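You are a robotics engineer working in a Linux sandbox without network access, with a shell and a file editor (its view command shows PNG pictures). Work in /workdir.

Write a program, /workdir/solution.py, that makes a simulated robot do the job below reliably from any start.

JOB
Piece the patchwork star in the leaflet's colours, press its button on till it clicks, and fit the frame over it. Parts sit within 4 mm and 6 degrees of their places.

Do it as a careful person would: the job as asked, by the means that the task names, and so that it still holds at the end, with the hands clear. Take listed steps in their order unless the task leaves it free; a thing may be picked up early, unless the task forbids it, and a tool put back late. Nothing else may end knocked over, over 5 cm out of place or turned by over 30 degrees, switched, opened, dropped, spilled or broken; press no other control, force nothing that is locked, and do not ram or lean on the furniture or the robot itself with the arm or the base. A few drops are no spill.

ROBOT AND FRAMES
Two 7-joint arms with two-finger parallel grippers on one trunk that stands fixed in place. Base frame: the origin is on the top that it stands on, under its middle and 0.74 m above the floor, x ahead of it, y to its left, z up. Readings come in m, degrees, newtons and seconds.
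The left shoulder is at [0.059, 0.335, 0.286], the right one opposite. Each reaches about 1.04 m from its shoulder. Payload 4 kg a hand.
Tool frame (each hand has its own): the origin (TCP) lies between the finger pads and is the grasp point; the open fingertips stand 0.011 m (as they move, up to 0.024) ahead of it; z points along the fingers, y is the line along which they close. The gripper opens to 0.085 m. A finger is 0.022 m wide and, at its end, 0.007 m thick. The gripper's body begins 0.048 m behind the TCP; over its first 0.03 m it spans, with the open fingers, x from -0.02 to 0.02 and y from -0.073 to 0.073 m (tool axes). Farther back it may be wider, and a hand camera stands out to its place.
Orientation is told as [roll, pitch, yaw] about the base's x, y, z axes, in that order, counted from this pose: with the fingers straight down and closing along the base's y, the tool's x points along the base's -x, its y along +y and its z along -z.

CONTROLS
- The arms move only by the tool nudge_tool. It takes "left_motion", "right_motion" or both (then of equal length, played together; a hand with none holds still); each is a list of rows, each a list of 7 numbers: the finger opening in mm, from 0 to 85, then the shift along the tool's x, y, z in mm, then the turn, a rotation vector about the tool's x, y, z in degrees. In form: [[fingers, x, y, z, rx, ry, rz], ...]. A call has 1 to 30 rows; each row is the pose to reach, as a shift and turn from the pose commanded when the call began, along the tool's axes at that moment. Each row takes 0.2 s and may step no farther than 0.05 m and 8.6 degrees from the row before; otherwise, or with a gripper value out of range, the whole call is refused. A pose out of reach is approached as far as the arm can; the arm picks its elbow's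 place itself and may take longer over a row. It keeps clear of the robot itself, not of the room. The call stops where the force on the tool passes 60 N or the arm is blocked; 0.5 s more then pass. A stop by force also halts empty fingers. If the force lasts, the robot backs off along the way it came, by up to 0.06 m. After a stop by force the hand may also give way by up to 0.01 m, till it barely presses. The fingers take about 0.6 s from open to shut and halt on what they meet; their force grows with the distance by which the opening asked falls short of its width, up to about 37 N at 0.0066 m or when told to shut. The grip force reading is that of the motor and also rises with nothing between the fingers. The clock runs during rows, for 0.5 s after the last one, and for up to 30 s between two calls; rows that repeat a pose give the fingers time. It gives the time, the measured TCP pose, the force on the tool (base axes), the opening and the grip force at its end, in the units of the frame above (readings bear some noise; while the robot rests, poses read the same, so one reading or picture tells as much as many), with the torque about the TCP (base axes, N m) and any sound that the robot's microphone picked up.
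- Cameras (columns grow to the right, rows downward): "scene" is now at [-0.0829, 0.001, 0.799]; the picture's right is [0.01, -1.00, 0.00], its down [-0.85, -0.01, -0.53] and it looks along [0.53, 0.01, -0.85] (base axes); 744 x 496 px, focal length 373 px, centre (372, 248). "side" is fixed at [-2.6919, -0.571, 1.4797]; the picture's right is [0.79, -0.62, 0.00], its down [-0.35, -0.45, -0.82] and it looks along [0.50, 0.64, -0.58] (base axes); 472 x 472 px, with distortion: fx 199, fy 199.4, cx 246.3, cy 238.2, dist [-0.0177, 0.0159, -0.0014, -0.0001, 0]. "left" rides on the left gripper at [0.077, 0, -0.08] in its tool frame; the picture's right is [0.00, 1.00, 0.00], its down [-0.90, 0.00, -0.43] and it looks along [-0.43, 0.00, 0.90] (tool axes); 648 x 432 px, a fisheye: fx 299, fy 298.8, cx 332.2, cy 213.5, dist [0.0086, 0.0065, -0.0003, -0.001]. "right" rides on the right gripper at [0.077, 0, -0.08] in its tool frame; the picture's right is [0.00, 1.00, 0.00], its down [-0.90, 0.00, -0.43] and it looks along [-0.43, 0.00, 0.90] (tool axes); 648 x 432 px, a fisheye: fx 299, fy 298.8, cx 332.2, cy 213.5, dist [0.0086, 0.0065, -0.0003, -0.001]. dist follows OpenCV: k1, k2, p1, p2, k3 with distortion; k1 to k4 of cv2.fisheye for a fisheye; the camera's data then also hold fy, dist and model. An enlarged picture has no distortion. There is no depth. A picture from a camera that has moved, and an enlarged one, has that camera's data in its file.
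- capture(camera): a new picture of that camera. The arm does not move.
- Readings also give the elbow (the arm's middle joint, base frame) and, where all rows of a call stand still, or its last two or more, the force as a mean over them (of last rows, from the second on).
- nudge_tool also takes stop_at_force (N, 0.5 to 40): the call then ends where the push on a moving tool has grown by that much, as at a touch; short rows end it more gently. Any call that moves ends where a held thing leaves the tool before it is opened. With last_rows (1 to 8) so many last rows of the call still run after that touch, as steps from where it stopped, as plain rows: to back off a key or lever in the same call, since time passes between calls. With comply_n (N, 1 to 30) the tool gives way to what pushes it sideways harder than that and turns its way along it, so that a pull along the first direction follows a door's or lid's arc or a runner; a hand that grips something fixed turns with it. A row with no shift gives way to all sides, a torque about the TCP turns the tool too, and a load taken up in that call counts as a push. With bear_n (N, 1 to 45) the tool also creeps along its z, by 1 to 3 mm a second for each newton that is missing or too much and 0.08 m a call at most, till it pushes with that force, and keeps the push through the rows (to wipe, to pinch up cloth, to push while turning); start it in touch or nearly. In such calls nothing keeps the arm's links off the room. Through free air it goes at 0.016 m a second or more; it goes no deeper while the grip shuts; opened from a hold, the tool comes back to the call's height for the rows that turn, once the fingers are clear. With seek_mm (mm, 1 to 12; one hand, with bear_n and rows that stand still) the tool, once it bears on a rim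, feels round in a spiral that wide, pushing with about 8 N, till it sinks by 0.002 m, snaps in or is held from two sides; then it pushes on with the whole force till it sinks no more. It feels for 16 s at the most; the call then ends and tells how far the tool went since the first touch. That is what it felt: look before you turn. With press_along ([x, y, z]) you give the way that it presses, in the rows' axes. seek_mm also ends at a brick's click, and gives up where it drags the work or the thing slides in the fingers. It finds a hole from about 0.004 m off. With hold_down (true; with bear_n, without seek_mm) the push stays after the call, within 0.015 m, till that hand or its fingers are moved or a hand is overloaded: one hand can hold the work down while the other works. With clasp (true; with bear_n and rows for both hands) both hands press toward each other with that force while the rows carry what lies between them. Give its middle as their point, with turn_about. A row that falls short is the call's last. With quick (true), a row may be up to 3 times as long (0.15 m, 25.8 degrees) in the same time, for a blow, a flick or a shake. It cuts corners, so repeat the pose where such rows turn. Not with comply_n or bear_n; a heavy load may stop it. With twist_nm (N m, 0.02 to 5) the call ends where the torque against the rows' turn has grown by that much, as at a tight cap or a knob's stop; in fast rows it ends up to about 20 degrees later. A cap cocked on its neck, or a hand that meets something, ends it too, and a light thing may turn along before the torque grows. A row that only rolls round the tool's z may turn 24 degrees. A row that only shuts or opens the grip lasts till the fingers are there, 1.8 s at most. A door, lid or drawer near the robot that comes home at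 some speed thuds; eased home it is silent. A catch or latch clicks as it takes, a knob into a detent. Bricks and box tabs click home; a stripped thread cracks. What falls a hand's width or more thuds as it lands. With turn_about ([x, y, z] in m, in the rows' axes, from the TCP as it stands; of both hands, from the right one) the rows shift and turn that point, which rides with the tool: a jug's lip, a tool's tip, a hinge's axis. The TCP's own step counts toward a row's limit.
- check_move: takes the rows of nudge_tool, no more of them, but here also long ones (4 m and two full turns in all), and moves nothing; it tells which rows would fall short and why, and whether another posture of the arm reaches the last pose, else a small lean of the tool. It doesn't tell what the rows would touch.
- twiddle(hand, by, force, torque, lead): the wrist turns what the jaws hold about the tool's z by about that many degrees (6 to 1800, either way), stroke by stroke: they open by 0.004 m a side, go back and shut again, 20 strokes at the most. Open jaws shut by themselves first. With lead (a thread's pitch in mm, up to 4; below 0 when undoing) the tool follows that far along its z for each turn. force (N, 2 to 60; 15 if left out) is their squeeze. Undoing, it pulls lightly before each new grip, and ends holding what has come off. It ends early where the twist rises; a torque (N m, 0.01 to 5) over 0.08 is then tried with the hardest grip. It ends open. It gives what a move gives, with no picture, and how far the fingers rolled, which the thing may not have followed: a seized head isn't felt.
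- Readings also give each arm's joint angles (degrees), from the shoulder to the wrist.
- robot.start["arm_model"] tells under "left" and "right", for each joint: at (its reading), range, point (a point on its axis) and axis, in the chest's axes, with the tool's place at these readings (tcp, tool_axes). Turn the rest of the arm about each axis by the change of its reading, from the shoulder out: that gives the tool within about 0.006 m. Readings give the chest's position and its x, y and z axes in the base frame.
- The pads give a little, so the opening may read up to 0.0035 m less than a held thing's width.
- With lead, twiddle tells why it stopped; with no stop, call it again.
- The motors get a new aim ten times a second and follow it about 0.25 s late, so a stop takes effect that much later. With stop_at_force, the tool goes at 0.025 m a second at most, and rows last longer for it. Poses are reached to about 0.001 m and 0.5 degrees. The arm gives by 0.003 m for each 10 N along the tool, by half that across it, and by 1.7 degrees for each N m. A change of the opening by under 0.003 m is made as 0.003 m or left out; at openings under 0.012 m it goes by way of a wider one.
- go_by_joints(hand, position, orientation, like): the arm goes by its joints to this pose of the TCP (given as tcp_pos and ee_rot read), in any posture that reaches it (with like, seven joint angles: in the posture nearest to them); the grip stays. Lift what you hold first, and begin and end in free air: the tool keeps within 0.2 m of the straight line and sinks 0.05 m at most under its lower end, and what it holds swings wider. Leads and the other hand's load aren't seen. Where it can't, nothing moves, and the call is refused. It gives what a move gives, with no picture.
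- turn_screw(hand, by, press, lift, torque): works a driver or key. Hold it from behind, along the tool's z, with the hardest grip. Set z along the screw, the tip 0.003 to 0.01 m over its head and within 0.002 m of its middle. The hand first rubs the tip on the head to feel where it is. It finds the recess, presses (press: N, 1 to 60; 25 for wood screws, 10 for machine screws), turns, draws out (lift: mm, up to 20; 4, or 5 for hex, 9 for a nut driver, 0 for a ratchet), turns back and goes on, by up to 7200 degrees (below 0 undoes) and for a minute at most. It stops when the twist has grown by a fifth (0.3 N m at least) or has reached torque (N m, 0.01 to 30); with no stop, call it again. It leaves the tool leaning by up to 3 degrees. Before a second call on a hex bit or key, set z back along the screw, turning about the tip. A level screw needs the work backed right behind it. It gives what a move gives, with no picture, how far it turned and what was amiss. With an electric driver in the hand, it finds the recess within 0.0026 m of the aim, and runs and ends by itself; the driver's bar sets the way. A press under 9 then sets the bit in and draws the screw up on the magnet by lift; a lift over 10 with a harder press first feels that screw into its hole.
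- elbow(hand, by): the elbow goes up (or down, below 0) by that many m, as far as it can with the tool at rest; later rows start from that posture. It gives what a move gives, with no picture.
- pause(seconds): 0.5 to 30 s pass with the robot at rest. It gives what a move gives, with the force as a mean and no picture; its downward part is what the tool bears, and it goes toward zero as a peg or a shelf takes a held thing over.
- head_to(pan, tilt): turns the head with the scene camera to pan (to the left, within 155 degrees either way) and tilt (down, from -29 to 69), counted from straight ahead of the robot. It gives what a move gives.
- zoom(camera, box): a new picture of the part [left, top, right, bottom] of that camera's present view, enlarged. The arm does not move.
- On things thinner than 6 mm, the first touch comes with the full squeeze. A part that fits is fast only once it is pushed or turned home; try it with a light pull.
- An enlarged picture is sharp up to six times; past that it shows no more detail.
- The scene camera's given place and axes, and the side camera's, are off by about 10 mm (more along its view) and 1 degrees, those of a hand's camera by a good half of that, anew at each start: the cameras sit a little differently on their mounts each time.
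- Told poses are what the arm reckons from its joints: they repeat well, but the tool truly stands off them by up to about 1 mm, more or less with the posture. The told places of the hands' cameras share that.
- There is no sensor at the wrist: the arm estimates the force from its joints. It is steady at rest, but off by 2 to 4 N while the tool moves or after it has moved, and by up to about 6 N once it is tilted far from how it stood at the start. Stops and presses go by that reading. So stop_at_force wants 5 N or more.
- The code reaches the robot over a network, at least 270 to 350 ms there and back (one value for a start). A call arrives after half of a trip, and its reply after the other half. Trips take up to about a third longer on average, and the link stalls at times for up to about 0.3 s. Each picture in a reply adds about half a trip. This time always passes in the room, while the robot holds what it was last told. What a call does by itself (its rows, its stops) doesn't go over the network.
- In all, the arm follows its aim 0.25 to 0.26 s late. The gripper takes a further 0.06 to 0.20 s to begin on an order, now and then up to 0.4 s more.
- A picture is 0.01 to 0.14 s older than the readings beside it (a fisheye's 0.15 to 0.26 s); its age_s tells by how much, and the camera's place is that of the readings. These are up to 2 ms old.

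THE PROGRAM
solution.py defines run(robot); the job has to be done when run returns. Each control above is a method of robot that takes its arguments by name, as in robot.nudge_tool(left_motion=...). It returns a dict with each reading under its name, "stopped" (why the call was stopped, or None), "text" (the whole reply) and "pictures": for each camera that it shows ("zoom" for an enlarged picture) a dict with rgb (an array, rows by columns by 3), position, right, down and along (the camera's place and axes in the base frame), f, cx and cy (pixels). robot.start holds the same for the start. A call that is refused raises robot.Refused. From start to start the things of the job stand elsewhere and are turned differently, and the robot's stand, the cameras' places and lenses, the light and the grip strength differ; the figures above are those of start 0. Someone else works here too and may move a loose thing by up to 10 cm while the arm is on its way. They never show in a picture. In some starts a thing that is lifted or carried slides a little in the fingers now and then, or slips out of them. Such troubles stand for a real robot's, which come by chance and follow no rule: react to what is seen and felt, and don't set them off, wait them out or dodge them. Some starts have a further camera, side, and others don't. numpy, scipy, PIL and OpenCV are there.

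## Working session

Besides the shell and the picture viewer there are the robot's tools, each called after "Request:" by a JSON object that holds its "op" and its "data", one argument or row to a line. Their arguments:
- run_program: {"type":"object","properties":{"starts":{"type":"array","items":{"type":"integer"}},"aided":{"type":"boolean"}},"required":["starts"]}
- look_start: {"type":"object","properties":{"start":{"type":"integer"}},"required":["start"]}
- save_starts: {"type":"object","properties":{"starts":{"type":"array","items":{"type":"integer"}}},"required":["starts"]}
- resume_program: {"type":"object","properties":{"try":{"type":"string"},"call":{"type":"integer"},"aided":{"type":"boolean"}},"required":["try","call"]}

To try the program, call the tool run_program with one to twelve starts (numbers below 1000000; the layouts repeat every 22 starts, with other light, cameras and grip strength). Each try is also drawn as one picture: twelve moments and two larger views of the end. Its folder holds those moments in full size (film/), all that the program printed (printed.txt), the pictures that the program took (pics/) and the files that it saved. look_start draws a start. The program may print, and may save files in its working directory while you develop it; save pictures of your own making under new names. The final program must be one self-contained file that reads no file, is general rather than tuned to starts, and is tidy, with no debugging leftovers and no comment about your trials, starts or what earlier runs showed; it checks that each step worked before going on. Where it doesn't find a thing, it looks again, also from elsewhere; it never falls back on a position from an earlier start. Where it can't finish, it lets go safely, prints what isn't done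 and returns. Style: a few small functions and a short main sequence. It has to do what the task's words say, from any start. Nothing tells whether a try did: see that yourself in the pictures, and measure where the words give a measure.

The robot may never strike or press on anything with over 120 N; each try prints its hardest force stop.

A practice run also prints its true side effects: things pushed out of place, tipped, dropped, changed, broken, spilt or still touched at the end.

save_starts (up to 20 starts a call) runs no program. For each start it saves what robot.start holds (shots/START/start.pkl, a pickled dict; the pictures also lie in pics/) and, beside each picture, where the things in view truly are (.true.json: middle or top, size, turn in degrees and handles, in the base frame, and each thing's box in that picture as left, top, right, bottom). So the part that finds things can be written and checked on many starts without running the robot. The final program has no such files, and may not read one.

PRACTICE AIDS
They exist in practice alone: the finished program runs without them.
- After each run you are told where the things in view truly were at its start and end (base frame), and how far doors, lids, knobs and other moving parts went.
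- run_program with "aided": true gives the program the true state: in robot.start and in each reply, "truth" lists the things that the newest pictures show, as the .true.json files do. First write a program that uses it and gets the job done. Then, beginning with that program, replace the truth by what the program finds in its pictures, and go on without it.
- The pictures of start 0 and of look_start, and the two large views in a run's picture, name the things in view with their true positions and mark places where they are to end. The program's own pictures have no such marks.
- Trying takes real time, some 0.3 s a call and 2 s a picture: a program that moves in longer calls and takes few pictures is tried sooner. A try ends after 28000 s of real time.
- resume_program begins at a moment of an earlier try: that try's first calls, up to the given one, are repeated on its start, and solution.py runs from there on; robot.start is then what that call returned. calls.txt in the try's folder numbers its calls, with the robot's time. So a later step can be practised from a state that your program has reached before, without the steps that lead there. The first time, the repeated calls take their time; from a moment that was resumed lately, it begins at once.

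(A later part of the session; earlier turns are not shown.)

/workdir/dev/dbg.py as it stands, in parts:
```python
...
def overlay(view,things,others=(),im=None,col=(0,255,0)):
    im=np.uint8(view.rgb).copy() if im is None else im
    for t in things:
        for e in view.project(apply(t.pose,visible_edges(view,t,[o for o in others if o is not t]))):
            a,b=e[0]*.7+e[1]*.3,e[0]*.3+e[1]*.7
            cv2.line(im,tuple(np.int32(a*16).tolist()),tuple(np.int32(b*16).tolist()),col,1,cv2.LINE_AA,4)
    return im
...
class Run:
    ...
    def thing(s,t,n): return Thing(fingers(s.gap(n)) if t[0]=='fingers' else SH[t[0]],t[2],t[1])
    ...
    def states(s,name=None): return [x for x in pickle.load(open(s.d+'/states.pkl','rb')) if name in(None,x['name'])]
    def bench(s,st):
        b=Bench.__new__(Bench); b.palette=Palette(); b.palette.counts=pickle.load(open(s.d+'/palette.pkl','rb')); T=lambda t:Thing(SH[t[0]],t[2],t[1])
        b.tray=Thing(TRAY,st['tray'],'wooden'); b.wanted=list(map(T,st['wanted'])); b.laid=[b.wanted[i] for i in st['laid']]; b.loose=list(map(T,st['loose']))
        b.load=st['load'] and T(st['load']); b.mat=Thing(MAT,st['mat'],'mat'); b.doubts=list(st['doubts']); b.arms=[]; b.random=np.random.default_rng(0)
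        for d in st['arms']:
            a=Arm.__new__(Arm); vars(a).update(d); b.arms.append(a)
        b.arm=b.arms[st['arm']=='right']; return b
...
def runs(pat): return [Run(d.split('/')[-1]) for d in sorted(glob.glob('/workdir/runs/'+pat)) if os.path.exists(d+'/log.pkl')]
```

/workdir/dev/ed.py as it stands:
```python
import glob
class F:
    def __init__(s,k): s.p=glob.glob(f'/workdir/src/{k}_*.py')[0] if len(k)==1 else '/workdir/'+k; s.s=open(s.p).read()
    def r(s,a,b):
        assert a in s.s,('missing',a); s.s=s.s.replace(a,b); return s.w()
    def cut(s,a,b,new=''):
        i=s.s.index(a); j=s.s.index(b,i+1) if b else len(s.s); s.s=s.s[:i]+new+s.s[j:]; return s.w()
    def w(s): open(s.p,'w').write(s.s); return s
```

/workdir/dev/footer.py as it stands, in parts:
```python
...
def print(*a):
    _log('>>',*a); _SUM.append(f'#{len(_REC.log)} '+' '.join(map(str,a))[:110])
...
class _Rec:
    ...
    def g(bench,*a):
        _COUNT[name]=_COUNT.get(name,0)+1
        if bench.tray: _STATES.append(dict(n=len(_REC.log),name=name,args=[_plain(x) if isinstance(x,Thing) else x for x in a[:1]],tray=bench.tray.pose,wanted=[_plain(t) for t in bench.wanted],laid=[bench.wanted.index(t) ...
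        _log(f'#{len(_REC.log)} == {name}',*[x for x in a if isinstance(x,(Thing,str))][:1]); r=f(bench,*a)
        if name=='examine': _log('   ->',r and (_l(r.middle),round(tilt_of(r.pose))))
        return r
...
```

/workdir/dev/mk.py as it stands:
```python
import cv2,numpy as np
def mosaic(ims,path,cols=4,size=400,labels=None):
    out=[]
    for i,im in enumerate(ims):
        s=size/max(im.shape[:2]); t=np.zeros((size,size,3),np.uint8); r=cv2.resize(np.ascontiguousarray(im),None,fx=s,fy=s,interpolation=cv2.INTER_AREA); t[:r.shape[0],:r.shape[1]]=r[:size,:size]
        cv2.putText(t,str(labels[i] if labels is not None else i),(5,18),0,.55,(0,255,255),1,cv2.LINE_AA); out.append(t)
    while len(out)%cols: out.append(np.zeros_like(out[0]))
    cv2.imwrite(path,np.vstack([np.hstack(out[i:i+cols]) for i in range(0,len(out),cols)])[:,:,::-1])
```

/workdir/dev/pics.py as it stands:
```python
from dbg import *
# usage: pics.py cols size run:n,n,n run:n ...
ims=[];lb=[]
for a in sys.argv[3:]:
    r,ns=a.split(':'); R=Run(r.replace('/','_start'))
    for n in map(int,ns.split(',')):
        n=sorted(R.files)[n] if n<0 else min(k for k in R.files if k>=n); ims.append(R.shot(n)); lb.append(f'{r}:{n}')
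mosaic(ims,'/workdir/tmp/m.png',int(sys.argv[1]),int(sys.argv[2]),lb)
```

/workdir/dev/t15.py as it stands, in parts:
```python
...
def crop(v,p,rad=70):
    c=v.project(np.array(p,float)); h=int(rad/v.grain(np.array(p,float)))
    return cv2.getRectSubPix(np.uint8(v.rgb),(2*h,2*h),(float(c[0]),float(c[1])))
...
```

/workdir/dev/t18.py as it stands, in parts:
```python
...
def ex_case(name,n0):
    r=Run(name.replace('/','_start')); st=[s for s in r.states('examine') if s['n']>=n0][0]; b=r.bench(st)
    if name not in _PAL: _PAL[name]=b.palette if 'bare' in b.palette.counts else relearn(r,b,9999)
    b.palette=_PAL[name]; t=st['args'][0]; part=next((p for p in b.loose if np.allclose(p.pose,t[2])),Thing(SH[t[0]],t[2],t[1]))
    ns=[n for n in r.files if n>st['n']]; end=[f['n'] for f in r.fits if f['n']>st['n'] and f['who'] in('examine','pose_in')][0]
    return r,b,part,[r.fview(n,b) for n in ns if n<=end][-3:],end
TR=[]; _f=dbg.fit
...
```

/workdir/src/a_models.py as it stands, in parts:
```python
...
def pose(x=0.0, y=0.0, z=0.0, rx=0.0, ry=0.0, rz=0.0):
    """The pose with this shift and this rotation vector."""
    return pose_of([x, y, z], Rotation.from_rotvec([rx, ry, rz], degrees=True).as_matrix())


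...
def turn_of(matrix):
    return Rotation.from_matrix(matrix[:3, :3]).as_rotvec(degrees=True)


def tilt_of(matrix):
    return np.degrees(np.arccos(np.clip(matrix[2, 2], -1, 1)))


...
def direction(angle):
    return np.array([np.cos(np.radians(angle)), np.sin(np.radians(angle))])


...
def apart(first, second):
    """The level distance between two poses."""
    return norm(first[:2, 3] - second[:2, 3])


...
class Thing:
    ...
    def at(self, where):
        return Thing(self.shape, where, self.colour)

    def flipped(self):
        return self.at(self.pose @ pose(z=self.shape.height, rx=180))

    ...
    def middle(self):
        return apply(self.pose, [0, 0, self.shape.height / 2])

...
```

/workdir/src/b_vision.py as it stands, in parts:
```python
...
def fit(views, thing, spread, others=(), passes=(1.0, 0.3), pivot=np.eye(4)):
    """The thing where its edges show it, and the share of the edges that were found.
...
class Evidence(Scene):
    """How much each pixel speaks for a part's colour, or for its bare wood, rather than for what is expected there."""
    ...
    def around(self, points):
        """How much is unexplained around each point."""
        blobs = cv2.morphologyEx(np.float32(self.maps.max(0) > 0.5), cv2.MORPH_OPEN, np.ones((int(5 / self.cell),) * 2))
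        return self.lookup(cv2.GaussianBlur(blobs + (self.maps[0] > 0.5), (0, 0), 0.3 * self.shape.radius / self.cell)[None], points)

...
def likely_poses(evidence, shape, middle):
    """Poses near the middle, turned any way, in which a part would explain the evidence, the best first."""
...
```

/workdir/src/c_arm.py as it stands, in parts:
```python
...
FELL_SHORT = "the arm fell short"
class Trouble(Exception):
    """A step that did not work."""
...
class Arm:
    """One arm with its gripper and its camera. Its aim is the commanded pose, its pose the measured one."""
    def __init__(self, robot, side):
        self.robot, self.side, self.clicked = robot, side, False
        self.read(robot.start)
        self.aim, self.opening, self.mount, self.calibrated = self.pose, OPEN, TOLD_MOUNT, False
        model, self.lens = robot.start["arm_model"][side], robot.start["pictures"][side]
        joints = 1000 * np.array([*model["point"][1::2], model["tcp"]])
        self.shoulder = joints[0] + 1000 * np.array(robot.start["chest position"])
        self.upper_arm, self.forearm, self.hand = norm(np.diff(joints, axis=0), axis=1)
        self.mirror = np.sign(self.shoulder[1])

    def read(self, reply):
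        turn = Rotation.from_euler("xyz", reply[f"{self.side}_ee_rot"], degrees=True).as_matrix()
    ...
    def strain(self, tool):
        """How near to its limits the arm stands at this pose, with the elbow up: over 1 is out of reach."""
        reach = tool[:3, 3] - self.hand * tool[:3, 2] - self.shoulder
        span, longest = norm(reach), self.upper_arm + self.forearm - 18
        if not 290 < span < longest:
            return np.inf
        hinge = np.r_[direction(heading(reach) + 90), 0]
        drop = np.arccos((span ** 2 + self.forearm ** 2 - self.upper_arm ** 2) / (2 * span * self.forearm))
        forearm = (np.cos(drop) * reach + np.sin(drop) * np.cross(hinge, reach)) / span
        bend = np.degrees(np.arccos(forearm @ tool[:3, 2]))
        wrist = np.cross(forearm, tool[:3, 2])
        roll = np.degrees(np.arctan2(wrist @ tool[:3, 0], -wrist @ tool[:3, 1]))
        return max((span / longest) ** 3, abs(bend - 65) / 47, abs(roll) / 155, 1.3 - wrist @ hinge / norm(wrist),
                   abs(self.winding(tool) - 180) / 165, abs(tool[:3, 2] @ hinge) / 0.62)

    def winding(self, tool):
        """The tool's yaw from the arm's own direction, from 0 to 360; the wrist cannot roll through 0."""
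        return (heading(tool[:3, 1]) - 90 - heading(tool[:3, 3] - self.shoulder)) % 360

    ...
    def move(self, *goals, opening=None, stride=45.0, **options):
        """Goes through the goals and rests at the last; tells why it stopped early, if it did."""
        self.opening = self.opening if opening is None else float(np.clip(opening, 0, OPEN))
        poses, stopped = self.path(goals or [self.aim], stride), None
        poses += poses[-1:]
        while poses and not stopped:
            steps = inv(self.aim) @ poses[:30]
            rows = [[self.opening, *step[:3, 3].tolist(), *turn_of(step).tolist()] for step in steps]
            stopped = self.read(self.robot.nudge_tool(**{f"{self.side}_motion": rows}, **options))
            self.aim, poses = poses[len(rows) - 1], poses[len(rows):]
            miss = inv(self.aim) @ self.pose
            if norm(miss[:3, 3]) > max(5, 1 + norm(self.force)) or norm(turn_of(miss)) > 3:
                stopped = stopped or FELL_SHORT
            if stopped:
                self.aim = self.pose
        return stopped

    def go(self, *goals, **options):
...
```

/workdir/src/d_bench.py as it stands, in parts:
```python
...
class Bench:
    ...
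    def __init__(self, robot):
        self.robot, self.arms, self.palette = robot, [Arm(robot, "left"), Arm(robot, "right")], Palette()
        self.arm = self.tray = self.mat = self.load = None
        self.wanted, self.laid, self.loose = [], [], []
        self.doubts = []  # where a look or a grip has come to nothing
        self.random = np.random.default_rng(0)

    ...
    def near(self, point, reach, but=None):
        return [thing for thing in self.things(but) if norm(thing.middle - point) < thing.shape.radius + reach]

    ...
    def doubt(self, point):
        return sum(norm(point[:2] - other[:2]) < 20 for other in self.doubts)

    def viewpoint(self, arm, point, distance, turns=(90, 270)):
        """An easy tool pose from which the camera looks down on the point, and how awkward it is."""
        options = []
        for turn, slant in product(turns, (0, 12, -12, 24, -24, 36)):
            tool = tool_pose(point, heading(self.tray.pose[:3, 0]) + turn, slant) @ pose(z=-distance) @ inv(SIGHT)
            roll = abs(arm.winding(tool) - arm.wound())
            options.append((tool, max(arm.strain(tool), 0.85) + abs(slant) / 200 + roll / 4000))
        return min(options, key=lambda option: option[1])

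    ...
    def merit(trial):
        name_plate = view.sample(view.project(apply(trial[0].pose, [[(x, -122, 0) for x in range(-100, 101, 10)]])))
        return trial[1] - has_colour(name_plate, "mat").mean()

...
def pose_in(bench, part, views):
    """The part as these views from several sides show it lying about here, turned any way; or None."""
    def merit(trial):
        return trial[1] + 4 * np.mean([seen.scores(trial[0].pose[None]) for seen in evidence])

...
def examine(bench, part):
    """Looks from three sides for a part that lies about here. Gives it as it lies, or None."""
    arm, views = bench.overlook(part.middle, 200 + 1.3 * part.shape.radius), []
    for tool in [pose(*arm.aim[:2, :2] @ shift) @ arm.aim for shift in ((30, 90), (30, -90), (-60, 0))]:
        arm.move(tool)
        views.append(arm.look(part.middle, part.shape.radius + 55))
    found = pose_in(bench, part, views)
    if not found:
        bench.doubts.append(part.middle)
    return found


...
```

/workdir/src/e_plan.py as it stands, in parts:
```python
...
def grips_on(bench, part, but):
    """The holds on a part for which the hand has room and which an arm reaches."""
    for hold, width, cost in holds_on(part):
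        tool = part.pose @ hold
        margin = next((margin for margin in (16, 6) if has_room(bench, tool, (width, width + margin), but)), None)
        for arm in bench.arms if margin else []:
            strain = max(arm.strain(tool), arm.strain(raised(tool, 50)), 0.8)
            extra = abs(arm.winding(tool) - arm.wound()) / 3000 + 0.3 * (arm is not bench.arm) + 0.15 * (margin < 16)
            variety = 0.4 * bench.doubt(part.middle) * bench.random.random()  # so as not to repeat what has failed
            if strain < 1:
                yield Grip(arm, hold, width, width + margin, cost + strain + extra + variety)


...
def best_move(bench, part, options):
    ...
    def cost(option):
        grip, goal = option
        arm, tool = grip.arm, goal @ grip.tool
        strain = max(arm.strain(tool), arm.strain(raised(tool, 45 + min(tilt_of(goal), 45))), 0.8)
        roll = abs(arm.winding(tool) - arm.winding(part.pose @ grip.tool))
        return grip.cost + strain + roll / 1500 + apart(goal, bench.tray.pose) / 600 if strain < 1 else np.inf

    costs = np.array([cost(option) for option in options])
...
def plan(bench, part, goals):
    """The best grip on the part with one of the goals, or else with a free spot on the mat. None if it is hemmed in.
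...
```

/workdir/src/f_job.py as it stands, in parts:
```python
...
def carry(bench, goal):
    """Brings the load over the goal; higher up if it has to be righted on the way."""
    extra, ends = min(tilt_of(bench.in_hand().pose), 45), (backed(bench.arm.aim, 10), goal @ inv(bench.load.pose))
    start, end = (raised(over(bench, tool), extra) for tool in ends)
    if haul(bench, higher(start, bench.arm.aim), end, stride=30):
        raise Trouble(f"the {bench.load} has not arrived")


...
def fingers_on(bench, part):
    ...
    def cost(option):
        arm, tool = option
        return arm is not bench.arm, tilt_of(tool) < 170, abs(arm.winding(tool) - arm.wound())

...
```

View /workdir/tmp/m.png

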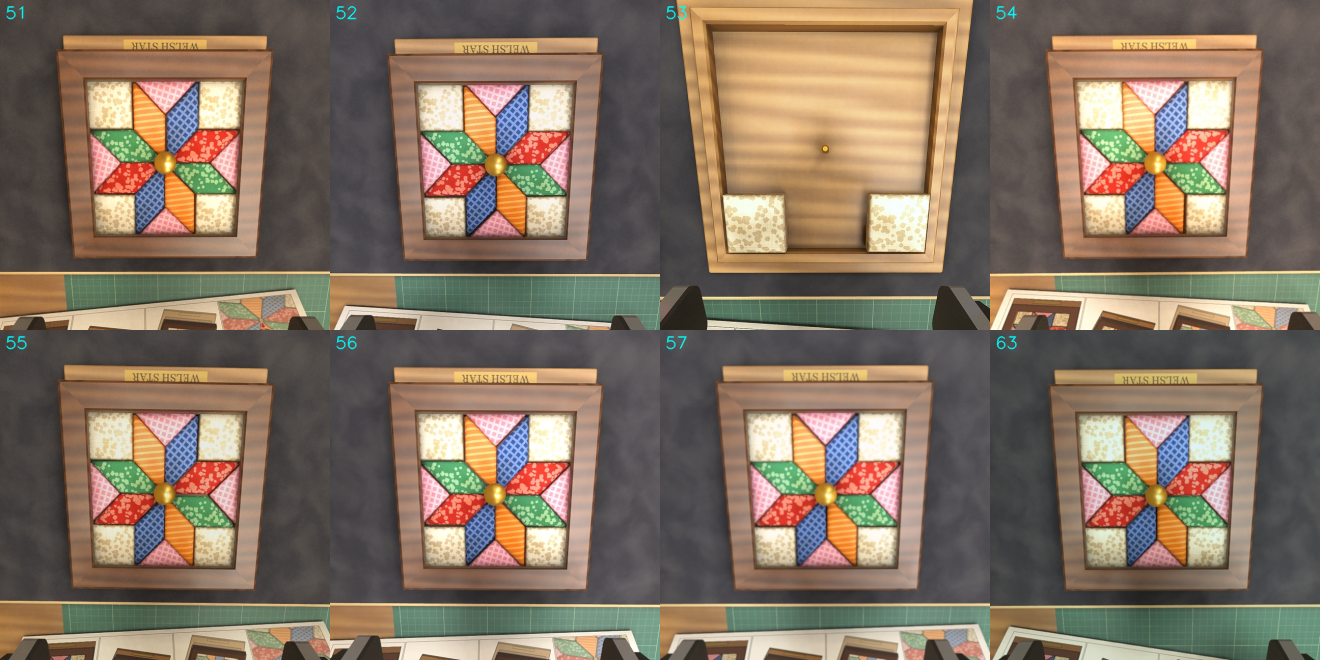

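```bash
cd /workdir/dev && python3 - <<'E'
from ed import F
F('c').r('''        self.mirror = np.sign(self.shoulder[1])
''','''        self.mirror = np.sign(self.shoulder[1])
        self.failures = []  # tool poses that were not reached, or at which a grip has missed
''').r('''        return max((span / longest) ** 3, abs(bend - 65) / 47, abs(roll) / 155, 1.3 - wrist @ hinge / norm(wrist),
                   abs(self.winding(tool) - 180) / 165, abs(tool[:3, 2] @ hinge) / 0.62)
''','''        off_other_arm = norm(reach[:2] + [0, 2 * self.shoulder[1]])
        return max((span / longest) ** 3, abs(bend - 65) / 47, abs(roll) / 155, 1.3 - wrist @ hinge / norm(wrist),
                   abs(self.winding(tool) - 180) / 165, abs(tool[:3, 2] @ hinge) / 0.62, 175 / off_other_arm)

    def wariness(self, tool):
        """A cost for each time that a pose like this one has failed."""
        return 0.4 * sum(apart(tool, other) < 50 and norm(turn_of(inv(other) @ tool)) < 40 for other in self.failures)
''').r('''                stopped = stopped or FELL_SHORT
            if stopped:
                self.aim = self.pose
        return stopped
''','''                stopped = stopped or FELL_SHORT
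        if stopped:
            self.aim = self.pose
        return stopped
''').r('''        if stopped:
            raise Trouble(stopped)
        miss =''','''        if stopped:
            self.failures += goals[-1:]
            raise Trouble(stopped)
        miss =''')
F('d').r('''max(arm.strain(tool), 0.85) + abs(slant) / 200 + roll / 4000))''','''max(arm.strain(tool), 0.85) + arm.wariness(tool) + abs(slant) / 200 + roll / 4000))''').r("where a look or a grip has come to nothing","where a look has come to nothing, or a part has made trouble")
F('e').r('''            variety = 0.4 * bench.doubt(part.middle) * bench.random.random()  # so as not to repeat what has failed
''','').r("cost + strain + extra + variety","cost + strain + extra + arm.wariness(tool)").r('''        return grip.cost + strain + roll / 1500 + apart(goal, bench.tray.pose) / 600 if strain < 1 else np.inf
''','''        extra = arm.wariness(tool) + roll / 1500 + apart(goal, bench.tray.pose) / 600
        return grip.cost + strain + extra if strain < 1 else np.inf
''')
F('f').r('''        bench.doubts.append(part.middle)
        raise Trouble(f"the fingers have missed''','''        bench.doubts.append(part.middle)
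        arm.failures.append(tool)
        raise Trouble(f"the fingers have missed''').r('''        raise Trouble(f"the {bench.load} has not arrived")''','''        bench.arm.failures.append(end)
        raise Trouble(f"the {bench.load} has not arrived")''').r('''        return arm is not bench.arm, tilt_of(tool) < 170''','''        return arm.wariness(tool), arm is not bench.arm, tilt_of(tool) < 170''')
s=open('dbg.py').read().replace("a=Arm.__new__(Arm); vars","a=Arm.__new__(Arm); a.failures=[]; vars"); open('dbg.py','w').write(s)
E
cat > t22.py <<'E'
from dbg import *
r=Run('031_start53'); st=[s for s in r.states('bring') if s['n']>=125][0]; b=r.bench(st); part=next(p for p in b.loose if np.allclose(p.pose,st['args'][0][2]))
for k in range(5):
    t0=time.time(); g,goal=plan(b,part,[]); T=part.pose@g.tool; print(g.arm.side,round(g.cost,2),g.width,T[:3,3],T[:3,2],round(tilt_of(g.tool)),goal[:3,3],round(tilt_of(goal)),round(time.time()-t0,1)); g.arm.failures.append(T)
E
cd ..; ./py t22.py; ./py pics.py 3 400 031/52:113,344 031/55:95,266 031/56:126 031/57:72; for a in 52:113 52:344 55:95 55:266 56:126 57:72; do ./show 031/${a%:*} ${a#*:} ${a#*:} | head -1| cut -c1-160; done
```

```text
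left 1.55 49.2 [310.97 -50.11  57.37] [ 0.01  0.03 -1.  ] 92 [300.24  33.49  24.47] 40 0.7
left 1.52 20 [311.42 -49.47  54.46] [-0.01 -0.   -1.  ] 90 [300.24  33.49  25.08] 42 0.7
right 1.83 49.2 [310.97 -50.11  57.37] [ 0.01  0.03 -1.  ] 92 [300.24  33.49  24.47] 40 0.7
right 1.87 20 [309.13 -47.83  54.28] [ 0.11 -0.08 -0.99] 90 [300.24  33.49  26.83] 42 0.8
right 1.85 20 [312.56 -50.29  54.41] [-0.06  0.04 -1.  ] 90 [257.81  12.26  25.76] 42 0.8
#113 fit measure_load cream square s=0.32 [584.0 0.4 62.3] yaw 0.6 tilt 0.7 d [-1.5 8.9 3.1 0.6 0.2 0.2]
#344 fit measure_load red diamond s=0.62 [507.2 94.6 104.2] yaw -67.7 tilt 0.9 d [-1.9 0.7 -0.3 0.9 0.4 -0.3]
#95 fit measure_load cream square s=0.36 [477.5 174.6 69.8] yaw -44.2 tilt 3.3 d [0.2 -0.3 1.3 0.1 -3.2 0.6]
#266 fit measure_load cream square s=0.44 [566.5 91.7 64.2] yaw 44.7 tilt 4.1 d [4.0 -0.7 -1.9 0.2 3.9 -0.1]
#126 fit measure_load cream square s=0.43 [472.8 3.3 55.4] yaw 43.6 tilt 12.2 d [-2.1 2.0 -3.1 -0.1 -11.8 -1.6]
#72 fit measure_load cream square s=0.38 [476.7 173.1 68.1] yaw -44.0 tilt 7.3 d [0.7 -2.0 0.4 -7.2 0.2 0.7]
```

View /workdir/tmp/m.png

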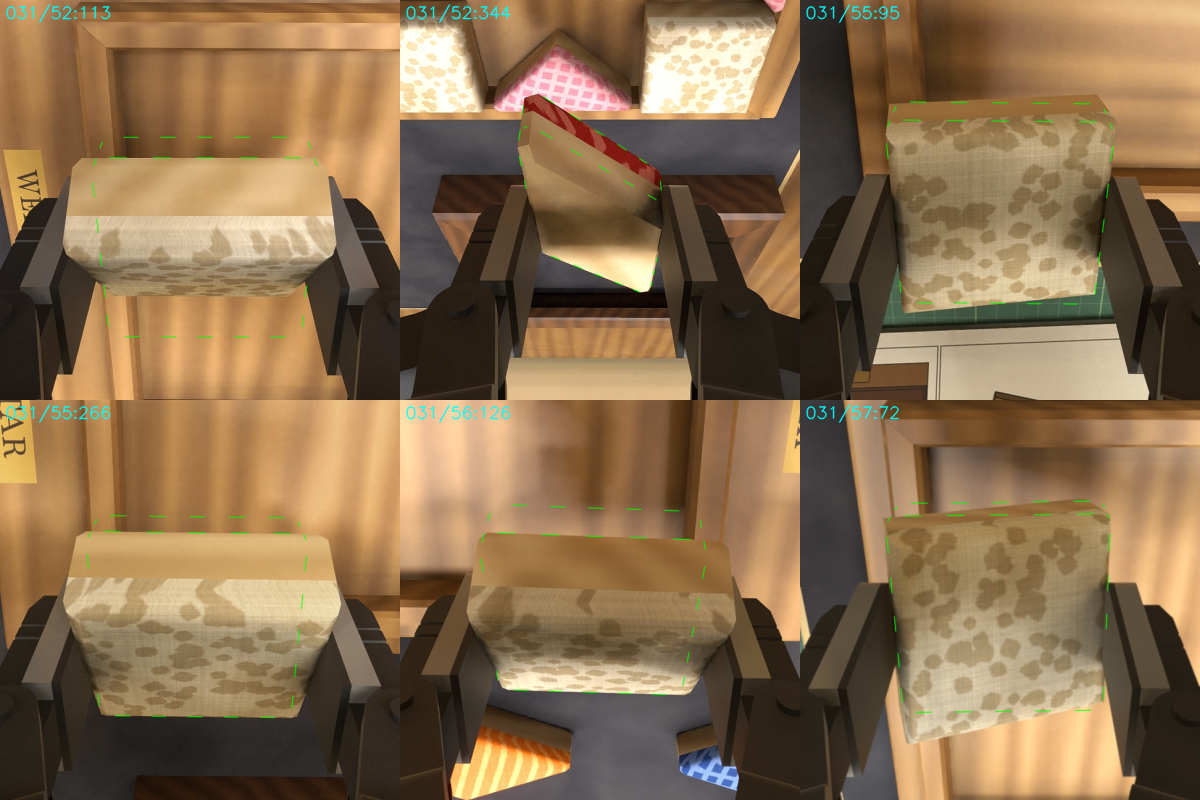

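```bash
cd /workdir && for a in 52:113 52:344 55:95 55:266 56:126 57:72; do n=${a#*:}; echo "-- $a"; ./show 031/${a%:*} $((n-14)) $((n-1)) | grep -v "check_patches\|== install\|== bring\|mat mat" | grep -v "^#[0-9]* t.* g\(85\|65\|50\) " | cut -c1-125; done; cat > dev/t23.py <<'E'
from dbg import *
S={}
for r in runs('02[67]*')+runs('03*'):
    best={}
    for f in r.fits:
        if f['who']=='measure' and f['s']>best.get(f['n'],{'s':0})['s']: best[f['n']]=f
    for f in best.values(): S.setdefault((f['thing'][0],f['T'][2,3]<15),[]).append(f['s'])
for k,v in sorted(S.items()): print(k,np.histogram(v,[0,.45,.5,.55,.6,.65,.7,1])[0])
E
./py t23.py
```

```text
-- 52:113
#104 fit pose_in orange diamond s=0.70 [530.5 -118.7 7.5] yaw 0.2 tilt 0.4 d [-0.6 -0.1 3.5 -2.7 -2.0 0.7]
   -> ('[530.3 -118.8 18.7]', 0)
#108 fit measure cream square s=0.52 [530.0 -90.2 8.7] yaw 3.0 tilt 0.0 d [2.3 1.1 0.0 0.0 0.0 -2.0]
#111 t279.0 l n2 g41 [529.7 -90.1 42.2] [0.0 0.2 92.8] F [-0.7 -0.4 -0.9] gap 49.3 OFF [-0.3 0.1 0.4][-0.2 -0.0 -0.2]
#112 t281.2 l n7 g41 [585.4 -8.5 92.3] [-0.2 -0.1 90.4] F [0.1 -0.1 -0.6] gap 49.3 OFF [-0.2 0.6 0.2][0.1 -0.2 0.2]
-- 52:344
#330 fit measure pink triangle s=0.65 [527.7 -15.9 21.2] yaw -91.8 tilt 0.0 d [0.6 1.1 0.0 0.0 0.0 -1.8]
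#331 fit measure_tray wooden tray s=0.70 [525.2 50.5 21.2] yaw 90.3 tilt 0.0 d [0.1 -0.4 0.0 0.0 0.0 0.0]
#331 == slide pink triangle
#332 t776.1 l n2 g0 [528.0 -15.6 103.0] [0.0 0.2 -180.0] F [-1.0 -0.2 -1.4] gap 0.0 OFF [0.3 0.3 0.3][0.0 -0.2 0.0]
#333 t777.4 l n2 g0 [527.5 -15.7 72.9] [0.0 0.2 -180.0] F [0.1 0.6 -0.9] gap 0.0 OFF [-0.2 0.2 -0.4][0.0 -0.2 0.0]
#334 t780.1 l n9 g0 [526.8 -16.8 64.5] [0.1 0.1 -178.1] F [0.5 1.6 2.8] gap 0.0 OFF [1.3 0.4 2.2][-0.1 -0.1 -0.1]
#335 t781.3 l n2 g0 [525.8 -16.9 102.9] [0.1 0.0 -178.1] F [-0.2 0.6 -0.3] gap 0.0 OFF [0.3 0.3 0.2][-0.1 -0.0 -0.1]
#336 t783.1 l n2 g60 [525.8 -16.8 102.6] [0.1 0.0 -178.1] F [-0.3 0.6 -0.6] gap 60.5 OFF [0.2 0.3 -0.2][-0.1 -0.0 -0.1]
#337 fit measure pink triangle s=0.68 [525.8 -16.2 21.2] yaw -91.4 tilt 0.0 d [0.4 -1.9 0.0 0.0 0.0 0.3]
#338 fit measure_tray wooden tray s=0.74 [525.1 50.8 21.2] yaw 90.2 tilt 0.0 d [0.3 0.1 0.0 0.0 0.0 -0.0]
#342 t796.1 l n2 g26 [505.1 42.6 58.7] [34.1 13.2 67.2] F [1.1 -1.2 0.2] gap 34.6 OFF [-0.4 -0.7 -0.4][0.1 0.2 0.1]
#343 t799.6 l n13 g26 [507.3 82.4 137.5] [0.0 -23.9 90.1] F [-0.1 -0.4 0.3] gap 34.6 OFF [-0.0 -0.8 0.3][-0.1 -0.0 -0.1]
-- 55:95
#87 fit pose_in cream square s=0.58 [433.1 115.6 39.4] yaw -44.7 tilt 172.0 d [0.8 2.5 0.7 10.3 -4.9 1.6]
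   -> ('[432.0 114.6 29.5]', 8)
#93 t240.9 l n2 g41 [435.0 116.8 52.7] [8.2 -0.4 135.5] F [0.2 -0.1 0.9] gap 49.7 OFF [0.6 -0.0 0.3][-0.1 0.2 0.2]
#94 t242.9 l n6 g41 [477.6 175.1 101.6] [0.2 0.1 135.2] F [-0.3 -0.2 1.7] gap 49.7 OFF [0.1 0.8 0.4][-0.2 0.1 0.3]
-- 55:266
#252 t601.2 l n13 g55 [497.7 48.5 94.5] [-0.2 8.3 -135.4] F [0.3 -0.2 0.7] gap 55.1 OFF [-0.2 -0.1 -0.5][0.4 -0.1 -0.1]
#253 fit measure cream square s=0.33 [501.6 47.9 9.7] yaw -130.7 tilt 0.0 d [1.5 3.1 0.0 0.0 0.0 4.5]
#253 == examine cream square
#260 fit pose_in cream square s=0.48 [495.1 45.7 35.2] yaw 44.1 tilt 173.7 d [-0.8 -1.4 -4.6 0.6 6.6 11.8]
   -> ('[496.0 46.4 25.2]', 6)
#264 t626.9 l n2 g41 [496.0 46.9 48.8] [-1.0 1.9 43.9] F [1.1 0.6 -0.3] gap 49.1 OFF [-0.2 -0.2 0.5][-0.2 0.1 -0.1]
#265 t628.9 l n6 g41 [565.5 91.7 98.9] [-0.1 8.2 44.8] F [1.3 0.5 0.7] gap 49.1 OFF [0.1 0.5 -0.0][-0.2 0.1 -0.2]
-- 56:126
#115 fit pose_in orange diamond s=0.70 [360.7 -34.2 7.7] yaw -44.8 tilt 0.1 d [-3.9 0.1 5.5 5.7 11.9 2.4]
   -> ('[360.7 -34.2 17.9]', 0)
#119 fit measure cream square s=0.50 [327.4 -40.0 7.9] yaw 33.3 tilt 0.0 d [-0.0 -2.6 0.0 0.0 0.0 -1.7]
#121 fit measure cream square s=0.60 [327.3 -39.3 7.9] yaw 32.3 tilt 0.0 d [0.3 0.6 0.0 0.0 0.0 -0.9]
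#124 t300.4 l n2 g41 [326.8 -39.7 41.2] [0.0 -0.1 -147.7] F [-0.1 -0.3 -0.6] gap 50.0 OFF [-0.5 -0.4 0.2][-0.1 0.1 -0.0]
#125 t302.9 l n9 g41 [475.4 3.3 91.6] [0.2 0.4 -134.9] F [1.0 0.7 -0.9] gap 50.0 OFF [-0.2 0.5 0.3][0.1 -0.4 0.3]
-- 57:72
#59 fit measure cream square s=0.35 [389.8 103.2 19.4] yaw 53.7 tilt 0.0 d [-0.9 -0.6 0.0 0.0 0.0 -1.3]
#59 == examine cream square
#66 fit pose_in cream square s=0.45 [394.1 101.0 43.1] yaw -39.9 tilt 177.1 d [1.5 -1.7 -2.6 -5.4 -2.4 0.9]
   -> ('[394.2 101.2 32.0]', 10)
#70 t180.3 l n2 g41 [391.9 97.4 57.7] [-0.7 10.2 -130.0] F [-0.2 -0.3 1.8] gap 50.9 OFF [0.5 -0.0 -0.0][-0.1 0.1 0.1]
#71 t182.5 l n7 g41 [477.7 175.0 103.8] [0.0 -0.1 -134.7] F [0.0 0.4 -0.1] gap 50.9 OFF [0.6 0.6 -0.1][-0.1 0.1 0.1]
('button', np.False_) [0 0 4 7 4 0 6]
('button', np.True_) [0 0 1 2 6 7 8]
('diamond', np.False_) [  0   1   0   4  13  24 174]
('diamond', np.True_) [  0   2   0   1   1   2 186]
('frame', np.False_) [ 0  0  0  0  0 10  6]
('frame', np.True_) [0 0 3 5 4 4 0]
('square', np.False_) [ 1  0  2  3 12 25 71]
('square', np.True_) [  7   2   7   2   3   3 135]
('triangle', np.False_) [ 2  3  9 18 41 60 51]
('triangle', np.True_) [ 0  0  0  5 12 26 65]
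```

```bash
cd /workdir; for d in runs/03[01]_*; do grep -h -B1 -e "-> (" $d/log.txt | grep -v "^--" | paste - - | awk -v d=${d#runs/} '{for(i=1;i<=NF;i++) if($i=="tilt") t=$(i+1); r=$NF; gsub(/\)/,"",r); if((t>90)!=(r+0>90) && (t>100||t<80)) print d,$1,$4,$6,t,r}'; done; ./show 031/52 315 330 | grep -A1 pose_in; ./py t18.py 031/52:315 031/55:78,250 031/57:58
```

```text
030_start48 #113 cream s=0.68 0.3 180
030_start50 #68 cream s=0.62 30.2 150
030_start50 #152 cream s=0.59 179.9 0
030_start50 #592 brass s=0.60 174.3 0
030_start51 #158 cream s=0.58 171.3 0
030_start63 #108 cream s=0.72 1.5 179
031_start51 #55 cream s=0.65 178.6 1
031_start52 #319 red s=0.76 130.2 50
031_start53 #57 cream s=0.53 165.5 15
031_start54 #104 cream s=0.59 31.3 149
031_start54 #160 cream s=0.51 178.8 0
031_start55 #55 cream s=0.50 171.0 9
031_start55 #87 cream s=0.58 172.0 8
031_start55 #240 cream s=0.50 151.1 0
031_start55 #251 cream s=0.48 153.0 0
031_start55 #260 cream s=0.48 173.7 6
031_start56 #55 cream s=0.53 178.8 0
031_start57 #55 cream s=0.48 174.6 0
031_start57 #66 cream s=0.45 177.1 10
031_start63 #68 cream s=0.62 2.9 177
#319 fit pose_in red diamond s=0.76 [497.6 47.6 45.2] yaw -79.5 tilt 130.2 d [-1.4 0.4 0.3 1.4 -0.1 0.6]
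   -> ('[490.7 44.3 38.8]', 50)
031/52 372 red diamond (array([ 470.8, -189.8,   19.2]), 178, array([ 0.01, -0.01])) best s 0.72 [ 471. -190.   19.] 5
031/55 87 cream square (array([432. , 114.6,  29.5]), 8, array([0.  , 0.14])) best s 0.58 [432. 115.  30.] 5
031/55 260 cream square (array([498.9,  53.9,  13.2]), 6, array([-0.1 , -0.07])) best s 0.57 [499.  54.  13.] 4
031/57 66 cream square (array([394.5, 101.6,  29.4]), 0, array([-0.,  0.])) best s 0.46 [395. 102.  33.] 4
```

View /workdir/tmp/m.png

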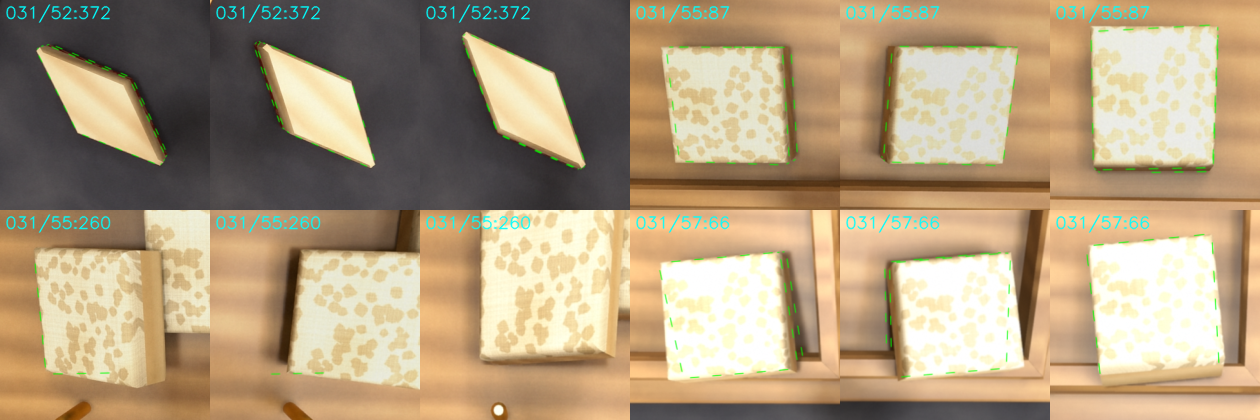

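```bash
cd /workdir/dev && python3 - <<'E'
from ed import F
F('d').r('''    found, support = best = max((fit(views, part.at(guess), spread, known, (1, 0.5, 0.25))
                                 for guess in likely_poses(evidence, part.shape, middle)[:12]), key=merit)
''','''    guesses, trials = [part.at(guess) for guess in likely_poses(evidence, part.shape, middle)[:12]], []
    for _ in range(3):
        trials = sorted(trials + [fit(views, guess, spread, known, (1, 0.5, 0.25)) for guess in guesses], key=merit)
        guesses = [trials[-1][0], *(thing.flipped() for thing, _ in trials[-3:])]
    found, support = trials[-1]
''').r("merit(best) < max(0.65","merit(trials[-1]) < max(0.65").r("if abs(found.pose[2, 2]) > 0.5:","if abs(found.pose[2, 2]) > 0.8:")
E
cat > t24.py <<'E'
# replays all examine calls of a shape
from t18 import *
ims=[];lb=[]
for r in runs(sys.argv[1]):
    for st in r.states('examine'):
        if st['args'][0][0] not in sys.argv[2:]: continue
        _,b,part,vs,end=ex_case(r.name.replace('_start','/'),st['n']); TR.clear(); t0=time.time(); f=pose_in(b,part,vs)
        old=max((x for x in r.fits if x['n']==end and x['who']=='pose_in'),key=lambda x:x['s'])
        g=f or max(TR,key=lambda x:x[1])[0]; s=_f(vs,g,[.01]*6,b.near(g.middle,100,part),(1,))[1]
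        print(r.name[:3],r.name[9:],end,'old',round(old['s'],2),round(tilt_of(old['T'])),'new',round(s,2),'max',round(max(x[1] for x in TR),2),f and (round(f.middle[2]),round(tilt_of(f.pose))),flush=True)
        v=vs[2]; v.rgb=np.float32(overlay(v,[g],b.near(g.middle,80,part),col=(0,255,0) if f else (0,0,255))); ims.append(crop(v,g.middle,g.shape.radius+10)); lb.append(f'{r.name[9:]}:{end}')
mosaic(ims,'/workdir/tmp/m.png',7,180,lb)
E
cd ..; ./py t24.py '03[01]*' square
```

```text
Traceback (most recent call last):
  File "/workdir/dev/t24.py", line 9, in <module>
    g=f or max(TR,key=lambda x:x[1])[0]; s=_f(vs,g,[.01]*6,b.near(g.middle,100,part),(1,))[1]
                                           ^^
NameError: name '_f' is not defined. Did you mean: '_'?
```

```bash
cd /workdir && sed -i 's/^from t18 import \*/from t18 import *\nfrom t18 import _f/' dev/t24.py && ./py t24.py '03[01]*' square
```

```text
030 48 55 old 0.56 89 new 0.56 max 0.57 (46, 89)
030 48 113 old 0.68 0 new 0.54 max 0.69 (19, 180)
030 48 228 old 0.68 4 new 0.6 max 0.68 (20, 0)
030 50 68 old 0.62 30 new 0.5 max 0.62 (29, 150)
030 50 152 old 0.59 180 new 0.64 max 0.66 (31, 0)
030 51 68 old 0.76 17 new 0.76 max 0.76 (25, 17)
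030 51 112 old 0.71 19 new 0.72 max 0.75 (26, 19)
030 51 158 old 0.58 171 new 0.45 max 0.63 (31, 0)
030 52 55 old 0.52 174 new 0.51 max 0.52 (30, 179)
030 63 55 old 0.65 19 new 0.65 max 0.66 (37, 19)
030 63 108 old 0.72 1 new 0.62 max 0.72 (19, 179)
030 63 175 old 0.64 4 new 0.57 max 0.64 (19, 0)
031 51 55 old 0.65 179 new 0.71 max 0.71 (44, 1)
031 52 141 old 0.71 1 new 0.62 max 0.71 (19, 0)
031 53 57 old 0.53 165 new 0.61 max 0.63 (38, 15)
031 53 123 old 0.67 90 new 0.67 max 0.67 (34, 90)
031 53 152 old 0.54 91 new 0.53 max 0.54 (32, 90)
031 53 181 old 0.62 90 new 0.62 max 0.62 (34, 90)
031 53 210 old 0.61 90 new 0.6 max 0.61 (34, 90)
031 53 239 old 0.67 90 new 0.64 max 0.67 (34, 90)
031 54 104 old 0.59 31 new 0.58 max 0.6 (30, 149)
031 54 160 old 0.51 179 new 0.43 max 0.55 (31, 0)
031 55 55 old 0.5 171 new 0.51 max 0.62 (32, 0)
031 55 87 old 0.58 172 new 0.55 max 0.66 (32, 0)
031 55 123 old 0.84 0 new 0.73 max 0.84 (20, 0)
031 55 196 old 0.75 37 new 0.76 max 0.75 (31, 37)
031 55 240 old 0.5 151 new 0.44 max 0.56 (18, 6)
031 55 251 old 0.48 153 new 0.26 max 0.47 (20, 0)
031 55 260 old 0.48 174 new 0.45 max 0.57 (13, 7)
031 55 294 old 0.69 5 new 0.6 max 0.69 (20, 0)
031 55 329 old 0.69 3 new 0.66 max 0.69 (20, 0)
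031 56 55 old 0.53 179 new 0.53 max 0.57 (30, 0)
031 56 154 old 0.65 1 new 0.54 max 0.63 (18, 0)
031 57 55 old 0.48 175 new 0.42 max 0.49 (29, 0)
031 57 66 old 0.45 178 new 0.36 max 0.46 (29, 0)
031 57 100 old 0.63 4 new 0.58 max 0.63 (17, 0)
031 63 68 old 0.62 3 new 0.53 max 0.62 (19, 177)
```

View /workdir/tmp/m.png

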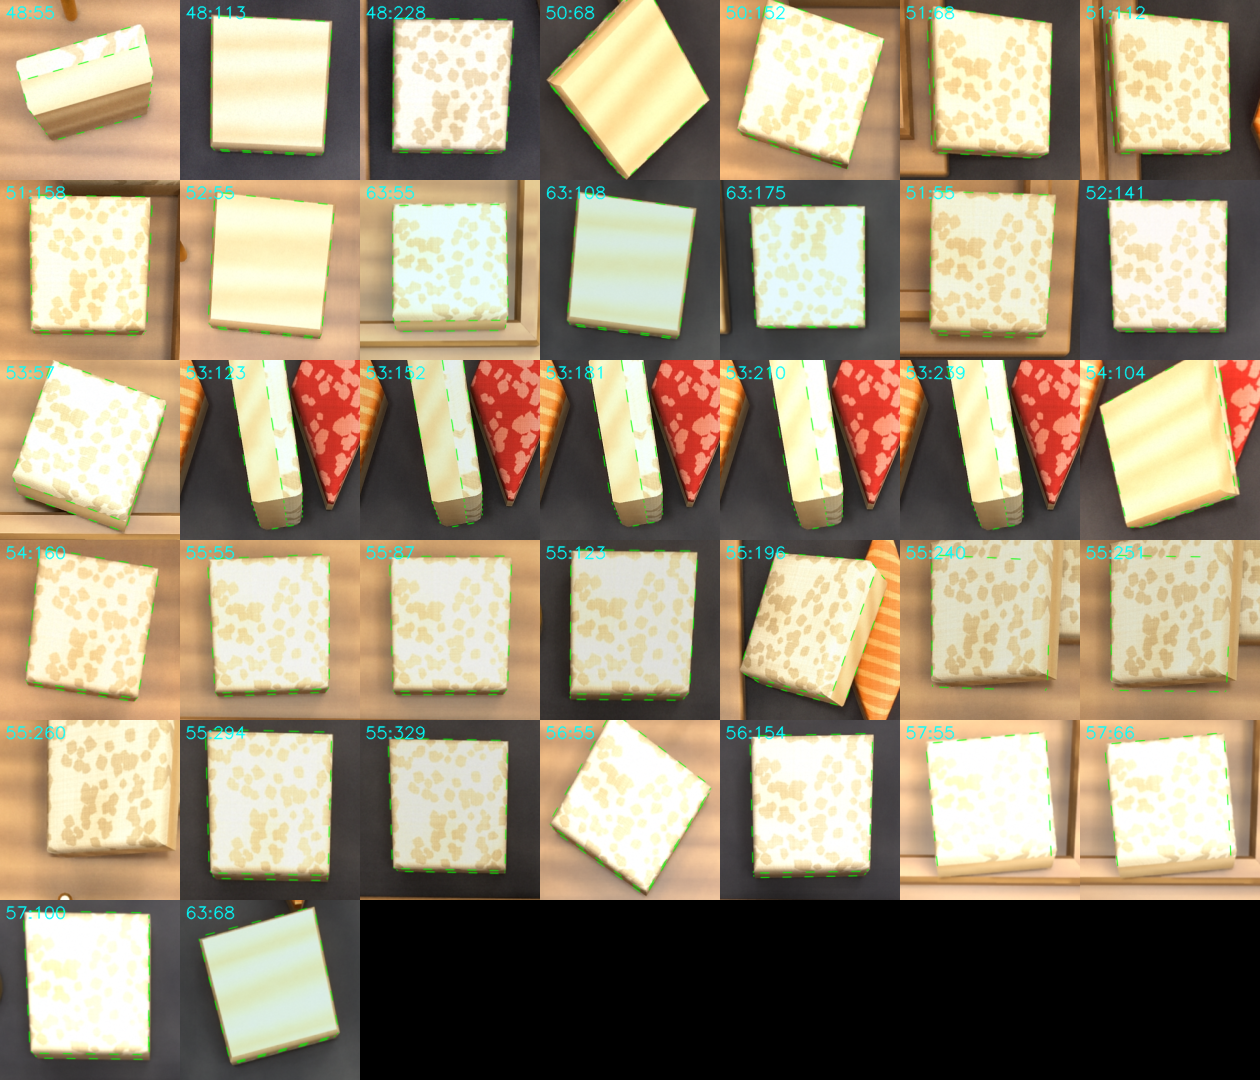

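```bash
cd /workdir/dev && python3 - <<'E'
from ed import F
F('d').r('''    for _ in range(3):
        trials = sorted''','''    for _ in range(4):
        trials = sorted''').r('''        guesses = [trials[-1][0], *(thing.flipped() for thing, _ in trials[-3:])]
    found, support = trials[-1]
''','''        found, support = trials[-1]
        leans = [pose(*found.middle + [0, 0, 8], *2 * spread[3] * direction(angle)) for angle in range(0, 360, 60)]
        guesses = [found, found.flipped(), *(part.at(lean @ pose(*-found.middle) @ found.pose) for lean in leans)]
''')
E
cd ..; ./py t24.py '031_start5[357]' square
```

```text
031 53 57 old 0.53 165 new 0.62 max 0.63 (38, 15)
031 53 123 old 0.67 90 new 0.67 max 0.67 (34, 90)
031 53 152 old 0.54 91 new 0.53 max 0.54 (32, 90)
031 53 181 old 0.62 90 new 0.62 max 0.62 (34, 90)
031 53 210 old 0.61 90 new 0.6 max 0.61 (34, 90)
031 53 239 old 0.67 90 new 0.64 max 0.67 (34, 90)
031 55 55 old 0.5 171 new 0.51 max 0.6 (32, 0)
031 55 87 old 0.58 172 new 0.53 max 0.59 (30, 8)
031 55 123 old 0.84 0 new 0.73 max 0.84 (20, 0)
031 55 196 old 0.75 37 new 0.76 max 0.75 (31, 37)
031 55 240 old 0.5 151 new 0.44 max 0.53 (18, 6)
031 55 251 old 0.48 153 new 0.26 max 0.49 (20, 0)
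031 55 260 old 0.48 174 new 0.45 max 0.57 (13, 7)
031 55 294 old 0.69 5 new 0.6 max 0.69 (20, 0)
031 55 329 old 0.69 3 new 0.66 max 0.69 (20, 0)
031 57 55 old 0.48 175 new 0.42 max 0.49 (29, 0)
031 57 66 old 0.45 178 new 0.36 max 0.47 (29, 0)
031 57 100 old 0.63 4 new 0.58 max 0.63 (17, 0)
```

View /workdir/tmp/m.png

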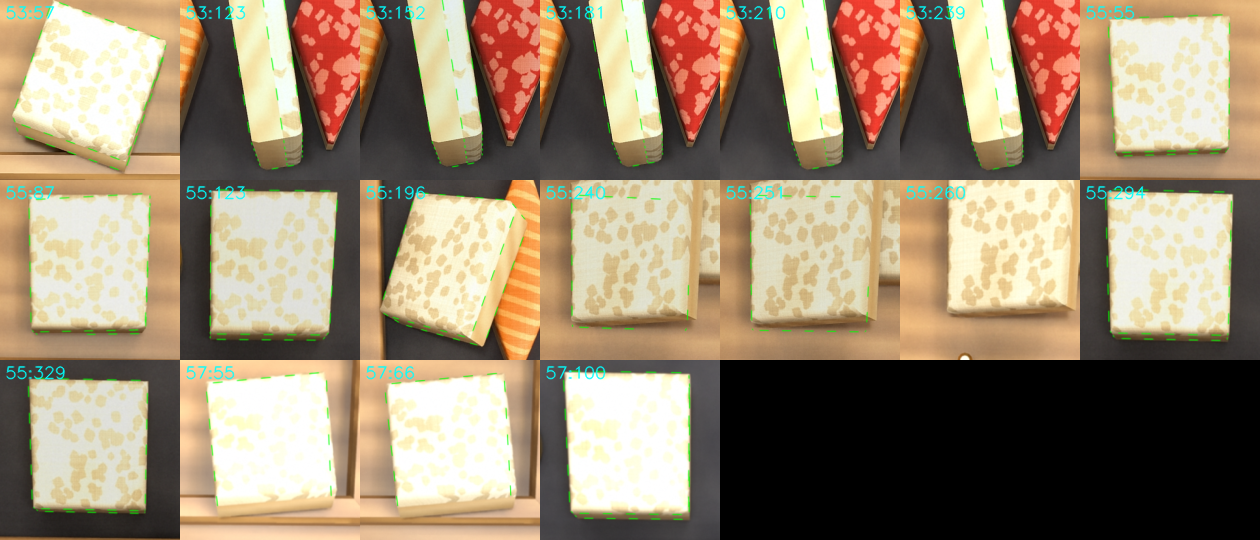

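```bash
cd /workdir && cat > dev/t25.py <<'E'
from t18 import *
ims=[]
for nm,n in (('031/55',230),('031/57',47),('031/55',78)):
    r,b,part,vs,end=ex_case(nm,n); known=b.near(part.middle,part.shape.radius+100,part); ev=[Evidence(v,[b.mat,*known],part,b.palette) for v in vs]
    for e in ev[::2]: ims+=[np.uint8(e.rgb)]+[np.uint8(np.dstack([np.clip(-m,0,1),np.clip(m,0,1),0*m])*255) for m in e.maps]
    grid = np.mgrid[-60:61:4, -60:61:4, 6:60:4].reshape(3, -1).T + [*part.middle[:2], b.level]
    middle = grid[sum(np.sqrt(seen.around(grid)) for seen in ev).argmax()]
    P=likely_poses(ev,part.shape,middle); print(end,middle,[(int(part.at(p).middle[2]),int(tilt_of(p))) for p in P[:40:2]])
mosaic(ims,'/workdir/tmp/m.png',6,200,['']*18)
E
./py t25.py
```

```text
240 [499.57  47.27  39.72] [(19, 177), (17, 169), (28, 146), (28, 152), (19, 173), (27, 146), (26, 142), (19, 176), (21, 172), (29, 148), (19, 167), (27, 169), (25, 162), (23, 150), (25, 151), (24, 160), (29, 162), (31, 148), (34, 150), (36, 142)]
55 [392.29  97.98  45.37] [(35, 163), (33, 170), (36, 165), (31, 168), (35, 160), (33, 174), (29, 170), (34, 175), (31, 174), (33, 163), (35, 178), (34, 163), (36, 162), (29, 166), (27, 166), (39, 153), (39, 152), (35, 163), (33, 167), (35, 163)]
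87 [435.01 113.89  39.72] [(34, 155), (31, 157), (32, 156), (30, 158), (34, 154), (27, 156), (34, 155), (30, 161), (32, 150), (34, 156), (29, 158), (27, 164), (32, 155), (29, 165), (34, 165), (34, 159), (32, 159), (28, 164), (31, 166), (19, 163)]
```

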